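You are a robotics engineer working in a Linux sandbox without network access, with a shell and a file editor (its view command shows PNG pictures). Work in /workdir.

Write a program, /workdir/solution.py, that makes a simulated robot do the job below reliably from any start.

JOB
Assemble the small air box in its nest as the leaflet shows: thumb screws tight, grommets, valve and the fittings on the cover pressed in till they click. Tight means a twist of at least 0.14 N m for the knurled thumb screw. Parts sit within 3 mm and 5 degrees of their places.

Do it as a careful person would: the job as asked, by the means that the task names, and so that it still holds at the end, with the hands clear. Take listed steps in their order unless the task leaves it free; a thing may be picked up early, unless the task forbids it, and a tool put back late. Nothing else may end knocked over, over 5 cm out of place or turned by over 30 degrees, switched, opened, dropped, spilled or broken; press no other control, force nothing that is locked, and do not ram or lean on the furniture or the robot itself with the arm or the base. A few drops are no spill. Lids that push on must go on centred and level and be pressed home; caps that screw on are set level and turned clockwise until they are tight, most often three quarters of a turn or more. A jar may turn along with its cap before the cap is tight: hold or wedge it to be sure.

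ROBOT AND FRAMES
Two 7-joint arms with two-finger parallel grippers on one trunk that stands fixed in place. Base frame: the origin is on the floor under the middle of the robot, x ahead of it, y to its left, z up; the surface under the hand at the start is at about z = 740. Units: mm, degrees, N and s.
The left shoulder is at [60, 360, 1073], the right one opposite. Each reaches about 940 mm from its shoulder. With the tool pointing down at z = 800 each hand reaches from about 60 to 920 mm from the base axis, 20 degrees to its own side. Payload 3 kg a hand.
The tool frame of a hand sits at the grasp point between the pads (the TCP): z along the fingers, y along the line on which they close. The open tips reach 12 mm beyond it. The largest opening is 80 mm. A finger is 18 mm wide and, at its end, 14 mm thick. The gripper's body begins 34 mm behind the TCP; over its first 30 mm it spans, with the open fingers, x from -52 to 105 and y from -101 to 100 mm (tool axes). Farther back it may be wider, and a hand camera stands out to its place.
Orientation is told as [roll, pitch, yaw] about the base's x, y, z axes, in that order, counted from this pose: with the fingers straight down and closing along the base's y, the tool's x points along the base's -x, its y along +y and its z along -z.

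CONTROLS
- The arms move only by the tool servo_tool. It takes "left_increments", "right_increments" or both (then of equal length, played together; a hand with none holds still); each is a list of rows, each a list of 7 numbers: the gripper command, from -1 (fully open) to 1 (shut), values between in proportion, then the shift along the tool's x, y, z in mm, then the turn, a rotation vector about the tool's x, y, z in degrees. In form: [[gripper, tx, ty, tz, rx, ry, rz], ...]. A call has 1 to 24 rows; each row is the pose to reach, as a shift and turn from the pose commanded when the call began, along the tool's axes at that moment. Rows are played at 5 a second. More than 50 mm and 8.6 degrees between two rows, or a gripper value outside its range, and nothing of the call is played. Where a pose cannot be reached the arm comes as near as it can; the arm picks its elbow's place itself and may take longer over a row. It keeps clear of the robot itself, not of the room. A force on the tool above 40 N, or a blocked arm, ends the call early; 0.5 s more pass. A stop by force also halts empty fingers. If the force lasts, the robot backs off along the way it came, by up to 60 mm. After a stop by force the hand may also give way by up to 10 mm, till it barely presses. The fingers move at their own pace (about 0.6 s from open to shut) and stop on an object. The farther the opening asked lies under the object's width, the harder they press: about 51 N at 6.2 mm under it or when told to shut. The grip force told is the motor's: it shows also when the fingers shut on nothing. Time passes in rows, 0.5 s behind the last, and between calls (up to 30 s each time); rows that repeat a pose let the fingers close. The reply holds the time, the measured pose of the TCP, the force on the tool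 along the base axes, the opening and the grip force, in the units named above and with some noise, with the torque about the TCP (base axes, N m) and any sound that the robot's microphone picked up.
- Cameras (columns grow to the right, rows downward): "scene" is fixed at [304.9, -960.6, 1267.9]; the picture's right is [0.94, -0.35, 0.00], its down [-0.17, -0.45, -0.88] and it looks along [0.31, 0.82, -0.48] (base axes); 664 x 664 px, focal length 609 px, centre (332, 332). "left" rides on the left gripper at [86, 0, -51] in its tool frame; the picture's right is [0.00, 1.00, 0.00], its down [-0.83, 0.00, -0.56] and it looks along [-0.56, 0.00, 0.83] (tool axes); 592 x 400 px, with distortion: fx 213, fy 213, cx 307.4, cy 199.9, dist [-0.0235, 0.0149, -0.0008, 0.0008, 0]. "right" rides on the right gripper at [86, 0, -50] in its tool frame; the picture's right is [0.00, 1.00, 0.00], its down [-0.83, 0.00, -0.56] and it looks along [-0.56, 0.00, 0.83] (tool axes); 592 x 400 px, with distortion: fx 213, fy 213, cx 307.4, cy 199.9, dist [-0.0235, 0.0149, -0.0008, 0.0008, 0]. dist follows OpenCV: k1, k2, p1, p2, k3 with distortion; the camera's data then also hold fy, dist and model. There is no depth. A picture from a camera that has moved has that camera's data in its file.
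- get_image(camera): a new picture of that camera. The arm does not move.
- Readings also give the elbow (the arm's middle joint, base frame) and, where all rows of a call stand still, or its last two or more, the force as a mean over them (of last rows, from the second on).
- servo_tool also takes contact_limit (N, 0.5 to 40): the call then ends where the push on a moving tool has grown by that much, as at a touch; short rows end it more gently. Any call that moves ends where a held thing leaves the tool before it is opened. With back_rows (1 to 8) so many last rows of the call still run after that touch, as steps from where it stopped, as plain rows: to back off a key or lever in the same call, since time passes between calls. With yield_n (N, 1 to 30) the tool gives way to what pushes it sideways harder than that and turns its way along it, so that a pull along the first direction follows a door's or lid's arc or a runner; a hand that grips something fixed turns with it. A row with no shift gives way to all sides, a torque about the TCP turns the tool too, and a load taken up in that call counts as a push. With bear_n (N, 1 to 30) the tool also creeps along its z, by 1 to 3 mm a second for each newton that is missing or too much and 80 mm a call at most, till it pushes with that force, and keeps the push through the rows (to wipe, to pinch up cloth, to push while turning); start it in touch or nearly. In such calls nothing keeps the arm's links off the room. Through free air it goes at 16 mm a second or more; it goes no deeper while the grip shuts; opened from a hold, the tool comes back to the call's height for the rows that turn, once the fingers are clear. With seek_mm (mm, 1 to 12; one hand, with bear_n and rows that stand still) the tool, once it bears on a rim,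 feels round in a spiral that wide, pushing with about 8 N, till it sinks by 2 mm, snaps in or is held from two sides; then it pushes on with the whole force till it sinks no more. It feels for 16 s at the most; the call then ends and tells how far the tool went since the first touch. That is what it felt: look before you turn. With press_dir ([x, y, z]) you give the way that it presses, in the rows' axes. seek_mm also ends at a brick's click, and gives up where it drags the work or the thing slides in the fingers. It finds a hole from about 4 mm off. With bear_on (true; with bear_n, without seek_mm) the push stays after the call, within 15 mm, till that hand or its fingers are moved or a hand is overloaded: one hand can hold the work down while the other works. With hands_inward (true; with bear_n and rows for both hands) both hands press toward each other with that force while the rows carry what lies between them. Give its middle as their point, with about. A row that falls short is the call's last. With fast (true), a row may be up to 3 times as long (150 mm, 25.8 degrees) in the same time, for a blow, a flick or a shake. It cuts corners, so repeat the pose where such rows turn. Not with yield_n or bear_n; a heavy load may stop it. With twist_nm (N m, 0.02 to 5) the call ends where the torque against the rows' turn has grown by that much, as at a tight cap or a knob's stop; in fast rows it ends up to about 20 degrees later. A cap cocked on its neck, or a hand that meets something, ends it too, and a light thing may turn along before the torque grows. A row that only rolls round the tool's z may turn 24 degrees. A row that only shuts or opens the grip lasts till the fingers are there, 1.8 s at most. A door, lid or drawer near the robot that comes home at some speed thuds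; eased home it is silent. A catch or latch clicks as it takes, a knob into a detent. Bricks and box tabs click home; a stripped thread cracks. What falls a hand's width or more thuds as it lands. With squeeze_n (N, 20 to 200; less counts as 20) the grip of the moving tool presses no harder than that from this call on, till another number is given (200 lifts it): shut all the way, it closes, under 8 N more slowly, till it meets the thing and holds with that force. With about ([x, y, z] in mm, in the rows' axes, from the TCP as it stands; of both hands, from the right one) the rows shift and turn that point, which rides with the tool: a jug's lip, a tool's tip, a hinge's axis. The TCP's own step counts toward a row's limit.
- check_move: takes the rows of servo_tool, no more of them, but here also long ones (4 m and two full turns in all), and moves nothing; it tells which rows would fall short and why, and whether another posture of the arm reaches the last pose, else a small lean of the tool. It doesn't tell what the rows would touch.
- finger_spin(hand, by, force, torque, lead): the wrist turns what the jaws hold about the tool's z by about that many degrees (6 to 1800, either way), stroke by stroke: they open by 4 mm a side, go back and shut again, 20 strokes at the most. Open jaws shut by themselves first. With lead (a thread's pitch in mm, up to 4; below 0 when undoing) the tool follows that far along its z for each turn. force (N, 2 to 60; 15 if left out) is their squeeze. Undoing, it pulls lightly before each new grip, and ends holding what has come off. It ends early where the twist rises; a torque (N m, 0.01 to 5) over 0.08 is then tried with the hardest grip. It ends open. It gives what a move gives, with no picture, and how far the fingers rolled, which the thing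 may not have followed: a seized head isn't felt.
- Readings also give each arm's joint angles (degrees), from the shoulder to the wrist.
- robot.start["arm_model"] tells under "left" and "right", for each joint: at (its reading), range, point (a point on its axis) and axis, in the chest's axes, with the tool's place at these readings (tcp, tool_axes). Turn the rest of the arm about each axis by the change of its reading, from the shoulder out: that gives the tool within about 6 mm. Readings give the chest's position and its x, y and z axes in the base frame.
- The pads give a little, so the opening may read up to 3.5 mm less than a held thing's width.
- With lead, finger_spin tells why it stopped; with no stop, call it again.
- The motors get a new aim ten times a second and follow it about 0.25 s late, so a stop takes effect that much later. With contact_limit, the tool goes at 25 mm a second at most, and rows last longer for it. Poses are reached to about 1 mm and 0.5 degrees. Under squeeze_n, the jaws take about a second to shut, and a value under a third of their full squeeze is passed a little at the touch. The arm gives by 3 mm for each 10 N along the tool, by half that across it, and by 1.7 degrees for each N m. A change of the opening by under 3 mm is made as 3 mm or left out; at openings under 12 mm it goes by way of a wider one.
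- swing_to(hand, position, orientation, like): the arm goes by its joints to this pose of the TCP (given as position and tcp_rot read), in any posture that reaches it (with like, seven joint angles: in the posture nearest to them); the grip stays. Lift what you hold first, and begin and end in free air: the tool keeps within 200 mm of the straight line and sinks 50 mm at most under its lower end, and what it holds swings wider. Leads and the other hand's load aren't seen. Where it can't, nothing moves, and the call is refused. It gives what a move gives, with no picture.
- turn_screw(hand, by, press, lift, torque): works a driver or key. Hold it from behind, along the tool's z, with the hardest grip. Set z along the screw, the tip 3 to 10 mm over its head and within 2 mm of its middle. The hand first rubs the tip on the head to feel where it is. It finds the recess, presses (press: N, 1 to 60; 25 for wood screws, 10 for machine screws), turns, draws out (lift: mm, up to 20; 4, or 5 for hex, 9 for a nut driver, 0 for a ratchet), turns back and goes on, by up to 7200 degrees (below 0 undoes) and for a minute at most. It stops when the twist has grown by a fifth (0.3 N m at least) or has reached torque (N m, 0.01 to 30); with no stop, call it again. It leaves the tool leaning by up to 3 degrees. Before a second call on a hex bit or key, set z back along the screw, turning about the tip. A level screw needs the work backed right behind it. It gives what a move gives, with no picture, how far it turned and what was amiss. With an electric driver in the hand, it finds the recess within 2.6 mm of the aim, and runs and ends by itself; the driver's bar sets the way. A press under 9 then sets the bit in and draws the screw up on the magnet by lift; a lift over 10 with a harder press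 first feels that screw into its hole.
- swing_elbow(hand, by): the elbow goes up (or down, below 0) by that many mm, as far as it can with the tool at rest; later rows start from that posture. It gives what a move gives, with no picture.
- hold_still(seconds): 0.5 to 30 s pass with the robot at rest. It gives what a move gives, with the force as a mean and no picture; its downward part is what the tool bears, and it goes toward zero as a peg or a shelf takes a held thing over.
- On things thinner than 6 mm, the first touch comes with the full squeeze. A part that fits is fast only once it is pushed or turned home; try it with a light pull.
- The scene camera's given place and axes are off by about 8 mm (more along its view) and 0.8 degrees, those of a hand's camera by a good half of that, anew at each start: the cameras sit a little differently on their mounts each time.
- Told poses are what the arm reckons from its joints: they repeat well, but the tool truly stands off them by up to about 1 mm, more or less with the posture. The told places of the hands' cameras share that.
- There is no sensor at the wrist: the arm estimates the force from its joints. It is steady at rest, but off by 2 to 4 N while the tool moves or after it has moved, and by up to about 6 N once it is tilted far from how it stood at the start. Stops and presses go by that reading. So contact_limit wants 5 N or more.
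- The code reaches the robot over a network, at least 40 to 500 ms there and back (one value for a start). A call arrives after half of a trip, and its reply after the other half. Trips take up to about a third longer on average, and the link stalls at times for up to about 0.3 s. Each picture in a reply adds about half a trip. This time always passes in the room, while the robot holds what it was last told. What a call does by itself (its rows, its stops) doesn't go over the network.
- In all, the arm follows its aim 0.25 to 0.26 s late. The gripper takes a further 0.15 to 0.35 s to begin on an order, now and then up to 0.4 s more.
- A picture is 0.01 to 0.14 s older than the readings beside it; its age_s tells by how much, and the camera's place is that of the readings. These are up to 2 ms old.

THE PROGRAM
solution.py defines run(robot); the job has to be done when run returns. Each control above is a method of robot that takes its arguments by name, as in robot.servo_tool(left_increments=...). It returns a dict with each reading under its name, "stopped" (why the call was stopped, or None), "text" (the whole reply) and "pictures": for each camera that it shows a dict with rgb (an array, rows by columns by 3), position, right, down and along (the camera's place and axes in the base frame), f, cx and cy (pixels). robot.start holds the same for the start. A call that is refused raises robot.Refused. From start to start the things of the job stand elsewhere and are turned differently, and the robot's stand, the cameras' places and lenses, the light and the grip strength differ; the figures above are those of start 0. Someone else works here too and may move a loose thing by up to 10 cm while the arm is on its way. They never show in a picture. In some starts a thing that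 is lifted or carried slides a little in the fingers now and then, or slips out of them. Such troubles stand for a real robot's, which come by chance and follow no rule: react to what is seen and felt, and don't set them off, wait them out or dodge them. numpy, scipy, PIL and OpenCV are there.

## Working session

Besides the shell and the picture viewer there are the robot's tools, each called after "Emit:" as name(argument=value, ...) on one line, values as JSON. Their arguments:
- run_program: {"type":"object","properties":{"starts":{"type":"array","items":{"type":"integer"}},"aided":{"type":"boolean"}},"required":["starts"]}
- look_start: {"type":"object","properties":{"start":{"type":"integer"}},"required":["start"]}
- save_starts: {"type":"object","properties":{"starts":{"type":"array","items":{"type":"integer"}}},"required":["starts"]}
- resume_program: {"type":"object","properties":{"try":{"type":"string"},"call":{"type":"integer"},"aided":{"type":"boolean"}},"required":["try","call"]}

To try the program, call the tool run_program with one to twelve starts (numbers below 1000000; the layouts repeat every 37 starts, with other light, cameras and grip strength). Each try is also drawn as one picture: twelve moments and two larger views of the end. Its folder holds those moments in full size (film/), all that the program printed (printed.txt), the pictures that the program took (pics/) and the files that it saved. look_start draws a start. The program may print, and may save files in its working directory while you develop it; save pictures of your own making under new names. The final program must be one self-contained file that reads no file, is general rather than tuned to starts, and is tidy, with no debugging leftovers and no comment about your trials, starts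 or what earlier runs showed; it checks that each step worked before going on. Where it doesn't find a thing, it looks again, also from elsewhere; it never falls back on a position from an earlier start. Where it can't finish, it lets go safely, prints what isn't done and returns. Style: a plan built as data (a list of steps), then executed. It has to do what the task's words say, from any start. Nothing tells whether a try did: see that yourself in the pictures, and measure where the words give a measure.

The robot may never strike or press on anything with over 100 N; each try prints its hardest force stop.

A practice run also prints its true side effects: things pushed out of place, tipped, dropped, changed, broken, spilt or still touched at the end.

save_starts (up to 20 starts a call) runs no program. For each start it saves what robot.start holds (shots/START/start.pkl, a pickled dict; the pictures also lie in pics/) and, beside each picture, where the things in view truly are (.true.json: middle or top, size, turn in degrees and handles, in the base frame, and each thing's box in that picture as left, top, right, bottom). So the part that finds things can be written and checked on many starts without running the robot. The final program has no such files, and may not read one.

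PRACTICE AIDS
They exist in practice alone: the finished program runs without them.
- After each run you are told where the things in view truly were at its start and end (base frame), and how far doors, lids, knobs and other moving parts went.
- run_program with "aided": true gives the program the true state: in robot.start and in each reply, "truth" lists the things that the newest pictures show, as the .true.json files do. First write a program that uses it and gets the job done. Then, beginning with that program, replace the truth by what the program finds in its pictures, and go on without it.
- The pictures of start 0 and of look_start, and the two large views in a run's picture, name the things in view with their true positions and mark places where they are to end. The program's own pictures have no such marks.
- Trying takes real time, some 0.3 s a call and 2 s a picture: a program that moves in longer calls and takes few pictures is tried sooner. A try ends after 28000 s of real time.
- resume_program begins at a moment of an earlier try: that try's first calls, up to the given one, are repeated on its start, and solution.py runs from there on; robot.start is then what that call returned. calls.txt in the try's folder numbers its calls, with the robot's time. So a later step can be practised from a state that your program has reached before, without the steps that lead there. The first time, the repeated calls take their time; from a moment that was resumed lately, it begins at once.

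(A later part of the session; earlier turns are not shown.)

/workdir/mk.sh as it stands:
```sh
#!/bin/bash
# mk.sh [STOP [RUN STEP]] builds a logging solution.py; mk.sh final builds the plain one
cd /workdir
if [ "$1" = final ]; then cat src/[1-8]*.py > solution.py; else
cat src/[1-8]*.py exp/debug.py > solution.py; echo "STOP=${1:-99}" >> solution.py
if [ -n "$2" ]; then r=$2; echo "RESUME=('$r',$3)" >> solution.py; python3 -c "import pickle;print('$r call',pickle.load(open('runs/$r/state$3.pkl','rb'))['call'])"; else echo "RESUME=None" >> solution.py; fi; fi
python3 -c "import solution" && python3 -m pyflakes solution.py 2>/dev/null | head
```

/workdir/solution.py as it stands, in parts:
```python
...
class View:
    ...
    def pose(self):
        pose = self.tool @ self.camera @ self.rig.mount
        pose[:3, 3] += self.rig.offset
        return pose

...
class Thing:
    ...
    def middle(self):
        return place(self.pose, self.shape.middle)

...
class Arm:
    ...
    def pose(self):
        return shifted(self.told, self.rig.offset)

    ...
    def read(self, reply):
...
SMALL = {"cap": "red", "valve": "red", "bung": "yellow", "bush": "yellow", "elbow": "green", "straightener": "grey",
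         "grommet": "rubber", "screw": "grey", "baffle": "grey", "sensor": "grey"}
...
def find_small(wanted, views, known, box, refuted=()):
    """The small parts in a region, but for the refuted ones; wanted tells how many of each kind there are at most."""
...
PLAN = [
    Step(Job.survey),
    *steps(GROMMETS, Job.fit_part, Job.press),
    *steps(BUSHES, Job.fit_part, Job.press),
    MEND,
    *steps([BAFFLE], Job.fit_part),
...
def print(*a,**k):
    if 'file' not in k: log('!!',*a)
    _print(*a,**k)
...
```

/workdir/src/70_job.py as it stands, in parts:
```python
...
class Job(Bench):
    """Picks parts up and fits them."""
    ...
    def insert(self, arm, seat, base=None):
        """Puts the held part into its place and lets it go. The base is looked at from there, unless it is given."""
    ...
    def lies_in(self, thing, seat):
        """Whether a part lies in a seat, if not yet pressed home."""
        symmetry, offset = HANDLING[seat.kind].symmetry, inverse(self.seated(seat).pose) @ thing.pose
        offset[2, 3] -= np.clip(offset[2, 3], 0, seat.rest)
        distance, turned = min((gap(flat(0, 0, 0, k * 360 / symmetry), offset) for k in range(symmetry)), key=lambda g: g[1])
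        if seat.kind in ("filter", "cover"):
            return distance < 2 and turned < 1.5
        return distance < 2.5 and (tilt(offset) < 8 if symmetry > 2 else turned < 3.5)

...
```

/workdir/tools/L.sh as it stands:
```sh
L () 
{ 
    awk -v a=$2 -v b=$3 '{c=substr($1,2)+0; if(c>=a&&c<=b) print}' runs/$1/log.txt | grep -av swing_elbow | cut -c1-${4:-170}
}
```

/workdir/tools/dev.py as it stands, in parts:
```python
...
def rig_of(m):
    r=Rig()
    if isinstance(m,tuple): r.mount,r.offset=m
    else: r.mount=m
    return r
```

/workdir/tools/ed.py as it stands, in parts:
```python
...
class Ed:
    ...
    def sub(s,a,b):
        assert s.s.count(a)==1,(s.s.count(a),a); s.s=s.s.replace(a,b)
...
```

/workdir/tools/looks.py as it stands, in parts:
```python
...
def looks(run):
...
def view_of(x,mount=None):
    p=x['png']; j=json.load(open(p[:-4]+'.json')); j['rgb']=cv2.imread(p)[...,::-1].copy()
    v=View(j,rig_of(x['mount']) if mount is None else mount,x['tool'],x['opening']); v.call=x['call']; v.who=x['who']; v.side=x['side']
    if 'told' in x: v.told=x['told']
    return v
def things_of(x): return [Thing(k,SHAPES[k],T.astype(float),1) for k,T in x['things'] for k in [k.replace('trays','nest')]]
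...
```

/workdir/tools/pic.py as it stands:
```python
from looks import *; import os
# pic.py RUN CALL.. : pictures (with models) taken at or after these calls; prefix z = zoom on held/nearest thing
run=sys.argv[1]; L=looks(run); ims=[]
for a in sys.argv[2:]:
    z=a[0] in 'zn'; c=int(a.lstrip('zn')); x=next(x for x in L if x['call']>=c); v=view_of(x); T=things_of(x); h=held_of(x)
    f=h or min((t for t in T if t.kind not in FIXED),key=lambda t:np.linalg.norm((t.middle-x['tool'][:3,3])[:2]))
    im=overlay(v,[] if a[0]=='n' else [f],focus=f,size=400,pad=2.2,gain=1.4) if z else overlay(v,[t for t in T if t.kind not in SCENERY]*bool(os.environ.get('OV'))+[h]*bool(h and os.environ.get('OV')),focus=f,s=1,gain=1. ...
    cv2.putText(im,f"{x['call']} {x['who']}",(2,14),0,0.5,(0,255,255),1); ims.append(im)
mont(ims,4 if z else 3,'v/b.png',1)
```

```bash
cd /workdir && export OMP_NUM_THREADS=1 OPENBLAS_NUM_THREADS=1 && ./mk.sh && . tools/L.sh; L 054_start162 1773 2420 170 | grep -av "posture\|sighted\|look over" | awk 'NR<125'; python tools/pic.py 054_start162 1990 2000 2010 2025 2150 2410
```

```text
[1773 3109s]      stopped: stopped in row 16 (left hand): the held thing left the tool; the commanded pose is now the measured one
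[1773 3112s] !! fit part (screw): the screw has slipped from the hand
[1796 3145s]   stock(8 views): screw[568.9 157.9 750.7] t90 s0.52 | missing []
[1797 3145s]       truth  bu z771y26 z771y-44 gr 766 766 sc 483,20,822t0 636,-120,822t0 co 560,-50,832 ho 559,-50
[1797 3145s] STEP 29 fit_part screw try 2 cpu 402
[1810 3178s]   measured screw[ 558.5 -234.8  750.6] t90 s0.55 local [184.7  -0.9  10.6] moved 0.5 0 (was s0.59)
[1810 3178s]   way R w21/35 u17r15y-7-d82y75 t0H (1.2/3.7)
[1816 3191s]     feel 0.5 z762.7 xy[-0.  0.] 
[1819 3195s]     grip True w19.9/21.3 gf43.0
[1821 3196s]     load [-0.3  0.1  0.2] [-0.   0.2  0.1] s0.51 w19.9 gf43.1
[1821 3196s]   insert
[1825 3205s]     load [-0.2 -0.1  0. ] [-0.  -1.   0.2] s0.63 w19.9 gf42.6
[1829 3211s]     feel -0.4 z849.6 xy[-0.7 -0.3] 
[1833 3216s]     feel 0.1 z840.5 xy[ 0.1 -0.5] 
[1834 3216s]     load [0.  0.1 0.1] [-0.  -0.6  0.1] s0.50 w19.9 gf43.0
[1835 3216s]      heard pop, pop
[1836 3219s]   released at [ 69.9 -77.1  66.6] tilt 0.9
[1837 3219s]       truth insert bu z772y8 z771y-69 gr 767 767 sc 482,-120,824t0 483,20,822t0 636,-120,822t0 co 559,-49,832 ho 560,-50
[1838 3219s]       truth  bu z772y8 z771y-69 gr 767 767 sc 482,-120,824t0 483,20,822t0 636,-120,822t0 co 559,-49,832 ho 560,-50
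[1838 3219s] STEP 2 press grommet try 1 cpu 407
[1838 3219s]   stance left d0y-90
[1847 3238s]   inspected bush[526.1  68.9 776.9] t0 s0.21 [-119.   -33.3   24.4]
[1851 3245s]      heard pop
[1851 3247s]     feel 4.6 z796.1 xy[-0.3  0.2] touch
[1852 3247s]      heard snap
[1852 3250s]     bear(30, 8) d[ 0.6 -0.3 -0.2] z795.9 F[-6.9  6.8 29.8]
[1853 3250s]      heard pop
[1854 3251s]       truth  bu z772y8 z771y-63 gr 767 766 sc 482,-120,824t0 483,20,822t0 636,-120,822t0 co 559,-50,832 ho 560,-50
[1854 3251s] STEP 2 press grommet try 1 cpu 407
[1854 3251s]   stance left d0y-90
[1859 3260s]   inspected bush[526.8  68.5 774.5] t0 s0.51 [-118.6  -32.6   22. ]
[1862 3270s]     feel 4.6 z796.1 xy[ 0.8 -0.4] touch
[1863 3270s]      heard snap
[1863 3272s]     bear(30, 8) d[ 0.2  0.5 -0.4] z795.7 F[-7.7  6.8 31.3]
[1864 3272s]      heard pop
[1865 3274s]       truth  bu z772y6 z771y-66 gr 767 766 sc 483,-120,824t0 483,20,822t0 637,-120,822t0 co 559,-50,832 ho 560,-50
[1865 3274s] STEP 2 press grommet try 1 cpu 408
[1865 3274s]   stance left d0y-90
[1870 3283s]   inspected bush[527.3  68.3 774.7] t0 s0.53 [-118.4  -32.2   22.2]
[1876 3294s]   measured bush[527.1  67.8 773.7] t0 s0.41 local [-117.9  -32.3   33.7] moved 3.2 0 (was s0.48)
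[1888 3316s]   measured bush[527.2  68.5 774.6] t0 s0.48 local [-118.6  -32.2   34.6] moved 4.1 0 (was s0.48)
[1888 3316s] !! press (grommet): the bush has left its place
[1890 3318s]       truth  bu z772y6 z771y-65 gr 767 767 sc 482,-120,824t0 483,20,822t0 636,-120,822t0 co 559,-50,832 ho 560,-50
[1890 3318s] STEP 2 press grommet try 2 cpu 411
[1890 3318s]   stance left False
[1891 3318s]       truth  bu z772y6 z771y-65 gr 767 767 sc 482,-120,824t0 483,20,822t0 636,-120,822t0 co 559,-50,832 ho 560,-50
[1891 3318s] STEP 4 press grommet try 1 cpu 411
[1891 3318s]   stance right d0y90
[1897 3332s]   inspected bush[ 525.  -167.6  775.9] t0 s0.48 [117.5 -34.5  23.4]
[1900 3342s]     feel 5.1 z796.6 xy[-0.2  0.3] touch
[1901 3342s]      heard snap
[1901 3342s]      stopped: stopped in row 4 (right hand): the force on the tool passed its limit at 40 N (the readings are from after the stop); the commanded pose is now
[1901 3343s]     bear(30, 8) d[ 0.9  0.3 -1.4] z795.2 F[-0.9 -1.   2.5]
[1903 3344s]       truth  bu z771y5 z771y-66 z771y38 gr 766 766 766 sc 483,20,822t0 637,-120,822t0 co 559,-50,832 ho 
[1903 3344s] STEP 6 press grommet try 1 cpu 412
[1903 3344s]   stance right d0y75
[1908 3354s]   inspected bush[ 593.3 -167.1  776.9] t0 s0.55 [117.   33.9  24.4]
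[1912 3365s]     feel 3.7 z795.2 xy[0.2 0.8] touch
[1913 3367s]     bear(30, 8) d[ 0.9  0.  -0.1] z795.1 F[-9.1 -3.1 30.4]
[1915 3368s]       truth  bu z771y5 z771y-65 z771y37 gr 766 766 766 sc 483,-120,824t0 483,20,822t0 637,-119,822t0 co 559,-50,832 ho 
[1915 3368s] STEP 7 fit_part bush try 1 cpu 413
[1926 3392s]   measured bush[526.9  68.6 774.2] t0 s0.39 local [-118.7  -32.5   34.2] moved 0.5 0 (was s0.48)
[1938 3410s]   measured bush[527.   68.8 774.4] t0 s0.46 local [-118.9  -32.5   34.4] moved 0.4 0 (was s0.48)
[1938 3410s]   way L w13/27 u52y75-d27y180 t80 (1.5/1.8)
[1948 3442s]     feel 0.1 z792.1 xy[ 0.6 -0.7] 
[1950 3443s]      heard snap
[1951 3444s]      heard pop
[1951 3446s]     grip False w0.0/13.4 gf6.2
[1952 3447s] !! fit part (bush): the jaws did not close on the bush as planned
[1954 3448s]       truth  bu z771y21 z771y-74 z771y38 gr 766 766 766 sc 483,-120,824t0 483,20,822t0 637,-120,822t0 co 559,-50,832 ho 
[1954 3448s] STEP 2 press grommet try 2 cpu 428
[1954 3448s]   stance left False
[1955 3448s]       truth  bu z771y21 z771y-74 z771y38 gr 766 766 766 sc 483,-120,824t0 483,20,822t0 637,-120,822t0 co 559,-50,832 ho 
[1955 3448s] STEP 4 press grommet try 1 cpu 428
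[1955 3448s]   stance right d0y90
[1961 3463s]   inspected bush[ 525.5 -168.1  770.4] t0 s0.74 [118.  -33.9  17.9]
[1965 3474s]     feel 3.7 z795.2 xy[0.6 0.5] touch
[1966 3476s]     bear(30, 8) d[ 0.4  0.  -0.2] z795.0 F[-11.   -6.6  30.7]
[1968 3478s]       truth  bu z771y20 z773y-72 z771y56 gr 766 767 766 sc 483,-120,824t0 483,20,822t0 637,-120,822t0 co 559,-50,832 ho 
[1968 3478s] STEP 6 press grommet try 1 cpu 429
[1968 3478s]   stance right d0y75
[1973 3487s]   inspected bush[ 593.5 -168.1  770.4] t0 s0.74 [118.   34.   17.9]
[1977 3498s]     feel 3.8 z795.3 xy[-0.2  0.1] touch
[1978 3500s]     bear(30, 8) d[ 0.7  0.4 -0.4] z794.9 F[-8.2 -3.9 29.6]
[1980 3502s]       truth  bu z771y21 z754y-1 z771y55 gr 766 766 sc 483,-120,824t0 483,20,822t0 637,-119,822t0 co 559,-50,832 ho 
[1980 3502s] STEP 7 fit_part bush try 2 cpu 430
[1989 3523s]   measured bush[530.4  65.9 770.4] t110 s0.00 local [-116.   -29.1   30.4] moved 6.0 110 (was s0.46)
[1989 3523s]   REFUTED bush[527.   68.8 774.4] t0 s0.46
[2008 3548s]   measured screw[568.7 158.  750.6] t90 s0.53 local [-208.     9.3   10.6] moved 0.2 0 (was s0.52)
[2008 3548s]   stock(8 views): bush[549.3  64.8 753.5] t80 s0.56 | missing []
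[2015 3562s]   measured bush[548.8  64.5 753.5] t80 s0.57 local [-114.6  -10.7   13.5] moved 0.6 1 (was s0.56)
[2015 3562s]   way None
[2015 3562s]   stroke ('left', 'u45y75', array([ 5.3, 12.7, 22.2]), array([-10.4,  59.1,   0. ]))
[2017 3579s]      stopped: stopped in row 11 (left hand): the force on the tool passed its limit at 40 N (the readings are from after the stop); the commanded pose is now
[2017 3583s] !! fit part (bush): the left arm stopped: stopped in row 11 (left hand): the force on the tool passed its limit at 40 N (the readings are from after the stop
[2019 3584s]       truth  bu z771y21 z754y-1 z771y55 gr 766 766 sc 637,-119,822t0 co 560,-50,832 ho 560,-50
[2019 3584s] STEP 7 fit_part bush try 3 cpu 449
[2027 3597s]   measured bush[549.1  64.4 753.4] t80 s0.55 local [-114.5  -10.4   13.4] moved 0.4 1 (was s0.57)
[2027 3597s]   way None
[2027 3597s]   stroke ('left', 'u45y120', array([ 5.7, 17.7, 23.5]), array([-10.4,  59.1,   0. ]))
[2031 3630s]     feel 3.9 z777.8 xy[-0.2  0. ] touch
[2032 3633s]     dragged [-9.6 59.3  0.8] [ 1.8 -0.5  0.9] 
[2053 3661s]   measured screw[569.  157.9 750.6] t90 s0.52 local [-208.     9.5   10.6] moved 0.1 0 (was s0.52)
[2053 3661s]   stock(8 views): bush[549.3  64.5 753.4] t80 s0.58 | missing []
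[2053 3661s] !! fit part (bush): the bush had to be drawn into the open first
[2140 3777s]   measured cap[ 733.  -493.   753.1] t0 s0.79 local [442.9 173.5  13.1] moved 0.1 0 (was s0.75)
[2140 3777s]   measured bung[ 632.6 -207.9  750.5] t0 s0.66 local [157.8  73.1  10.5] moved 0.8 0 (was s0.70)
[2140 3777s]   measured elbow[ 744.7 -295.8  759.6] t0 s0.61 local [245.7 185.2  19.6] moved 0.5 0 (was s0.61)
[2140 3777s]   measured straightener[ 729.3 -392.   765.3] t0 s0.72 local [341.9 169.8  25.3] moved 0.6 0 (was s0.70)
[2140 3777s]   measured sensor[ 817.7 -368.2  749.2] t90 s0.51 local [318.1 258.2   9.2] moved 0.2 1 (was s0.49)
[2140 3777s]   measured screw[568.8 157.7 750.5] t90 s0.53 local [-207.8    9.3   10.5] moved 0.3 0 (was s0.52)
[2140 3777s]   measured bush[548.8  64.2 753.5] t80 s0.53 local [-114.3  -10.7   13.5] moved 0.6 0 (was s0.58)
[2140 3777s]   stock(40 views): | missing []
[2141 3777s]       truth  bu z771y20 z771y55 gr 766 766 sc 483,-120,824t0 483,20,822t0 637,-120,822t0 co 560,-50,832 ho 560,-50
[2141 3777s] STEP 7 fit_part bush try 4 cpu 484
[2152 3806s]   measured bush[549.   64.4 753.4] t80 s0.57 local [-114.5  -10.5   13.4] moved 0.4 0 (was s0.58)
[2152 3806s]   way None
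[2152 3806s]   stroke ('left', 'u45y75', array([ 4.9, 16.6, 18.4]), array([-10.4,  59.1,   0. ]))
[2156 3828s]     feel 14.3 z783.2 xy[0.2 0.2] touch
[2178 3862s]   measured screw[568.7 158.  750.7] t90 s0.51 local [-208.1    9.3   10.7] moved 0.2 0 (was s0.52)
[2178 3862s]   stock(8 views): bush[549.1  64.7 753.5] t80 s0.55 | missing []
[2178 3862s] !! fit part (bush): the bush had to be drawn into the open first
[2180 3865s]       truth  bu z771y20 z754y-1 z771y55 gr 766 766 sc 483,-120,824t0 484,20,822t0 637,-120,822t0 co 560,-50,832 ho 
[2180 3865s] STEP 7 fit_part bush try 5 cpu 499
```

View /workdir/v/b.png

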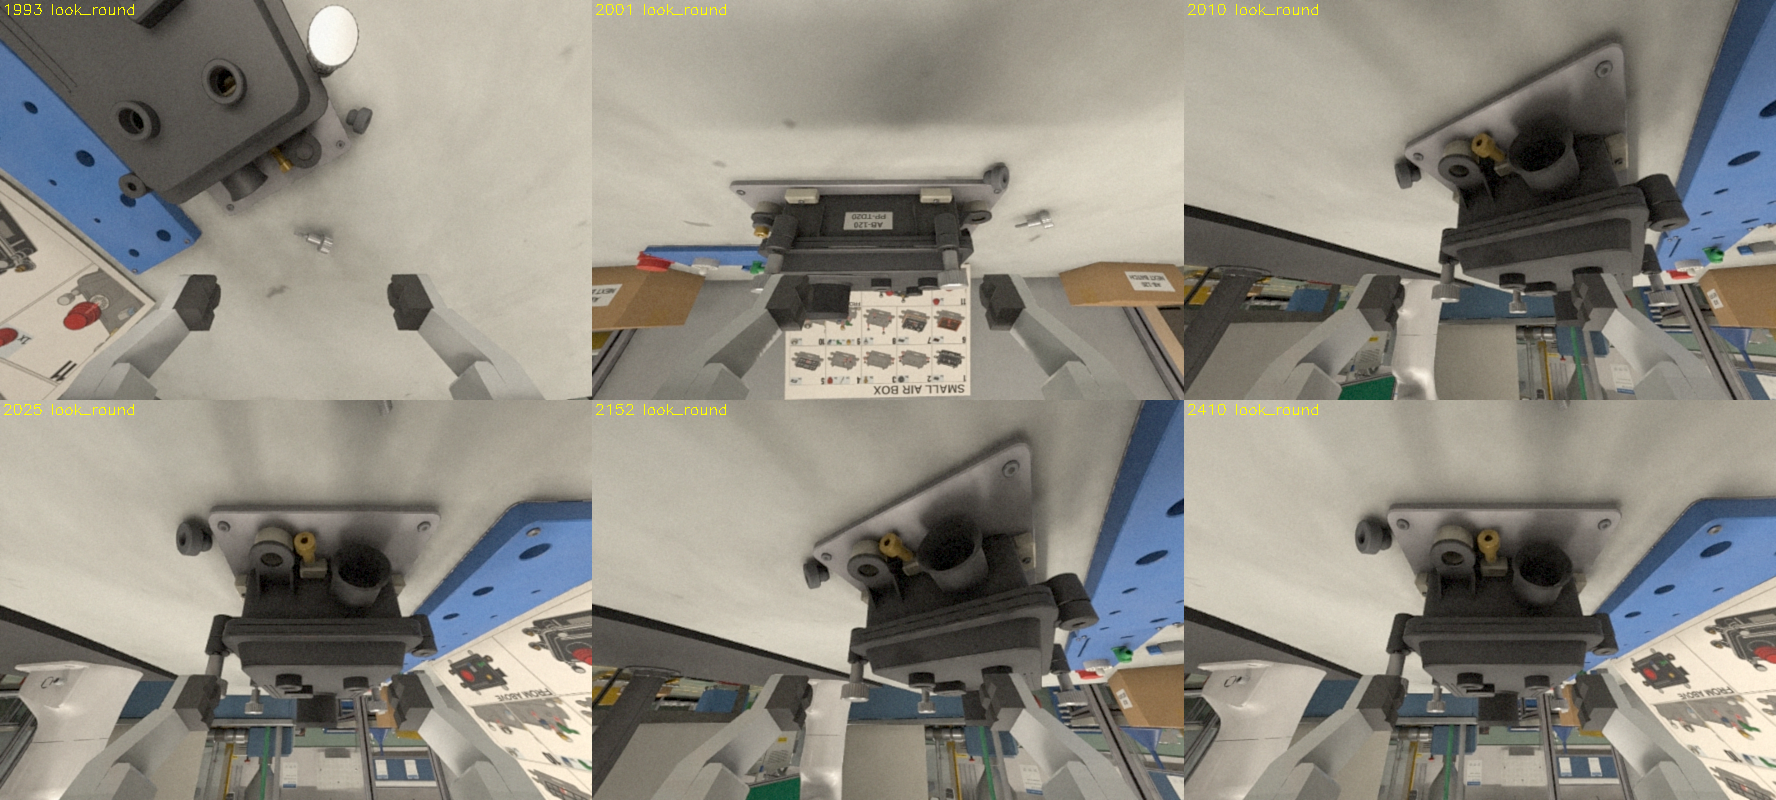

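```bash
cd /workdir && export OMP_NUM_THREADS=1 OPENBLAS_NUM_THREADS=1 && python - <<'E'
import sys; sys.path.insert(0,'tools')
from ed import Ed
with Ed('src/70_job.py') as e:
    e.sub("offset[2, 3] -= np.clip(offset[2, 3], 0, seat.rest)","offset[2, 3] -= np.clip(offset[2, 3], 0, max(seat.rest, seat.entry - 3) if seat.push else 0)")
E
./mk.sh && python -c "
import ast,sys
src=open('solution.py').read(); ast.parse(src)
" && (python -m pyflakes solution.py 2>/dev/null | head); rm -f runs/stop; cat > /tmp/a.py <<'E'
import sys; sys.path.insert(0,'/workdir/tools')
from looks import *
# survey regression: the small parts from the first pictures of three runs
for run in sys.argv[1:]:
    L=looks(run); xs=[x for x in L if x['call']<=100 and x['who']=='look_round']; n=next(x for x in L if x['call']>xs[-1]['call'] and len(x['things'])>10)
    xs=[x for x in xs if len(x['things'])<10]; rig={s:rig_of(next(x for x in L if x['call']>=n['call'] and x['side']==s)['mount']) for s in('left','right')}
    vs=[view_of(x,rig[x['side']]) for x in xs]; T=things_of(n); known=[t for t in T if t.kind not in SMALL]; H=known[0].pose[:2,3]
    W=Counter(s.seat.kind for s in PLAN if s.action is Job.fit_part); t0=time.time()
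    f=find_small({k:W[k] for k in SMALL},vs,known,(H[0]-290,H[0]+380,H[1]-590,H[1]+500))
    print(run,len(f),len(T)-len(known),'%.0fs'%(time.time()-t0),[(t.kind,t.middle.round(),round(t.score,2)) for t in f if min(np.linalg.norm(t.middle-o.middle)+50*(o.kind!=t.kind) for o in T)>3],'gone',[(o.kind,o.middle.round()) for o in T if o.kind in SMALL and min(np.linalg.norm(t.middle-o.middle)+50*(o.kind!=t.kind) for t in f)>3],flush=True)
E
(python /tmp/a.py 054_start158 054_start160 054_start164 054_start166 > /tmp/p1 2>&1 & python /tmp/a.py 054_start159 054_start161 054_start165 054_start167 > /tmp/p2 2>&1; wait); cat /tmp/p1 /tmp/p2
```

```text
054_start158 17 17 31s [] gone []
054_start160 17 17 55s [] gone []
054_start164 16 16 48s [] gone []
054_start166 17 17 49s [('baffle', array([ 814., -358.,  751.]), np.float64(0.4))] gone [('baffle', array([ 815., -347.,  751.]))]
054_start159 17 17 21s [('valve', array([790., 212., 749.]), np.float64(0.48))] gone [('valve', array([789., 212., 753.]))]
054_start161 17 17 44s [('baffle', array([790., 132., 752.]), np.float64(0.36))] gone [('baffle', array([639.,  89., 758.]))]
054_start165 17 17 30s [] gone []
054_start167 17 16 27s [('sensor', array([634., -19., 758.]), np.float64(0.32))] gone []
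```

```bash
cd /workdir && ls runs | tail -5 && ls runs/stop 2>/dev/null; ./mk.sh && python -c "import ast;ast.parse(open('solution.py').read())" && wc -l solution.py && free -m
```

```text
069_start165
070_start165
071_start167
072_start167
073_start165
2513 solution.py
               total        used        free      shared  buff/cache   available
Mem:            3984         432        3315          13         500        3551
Swap:              0           0           0
```

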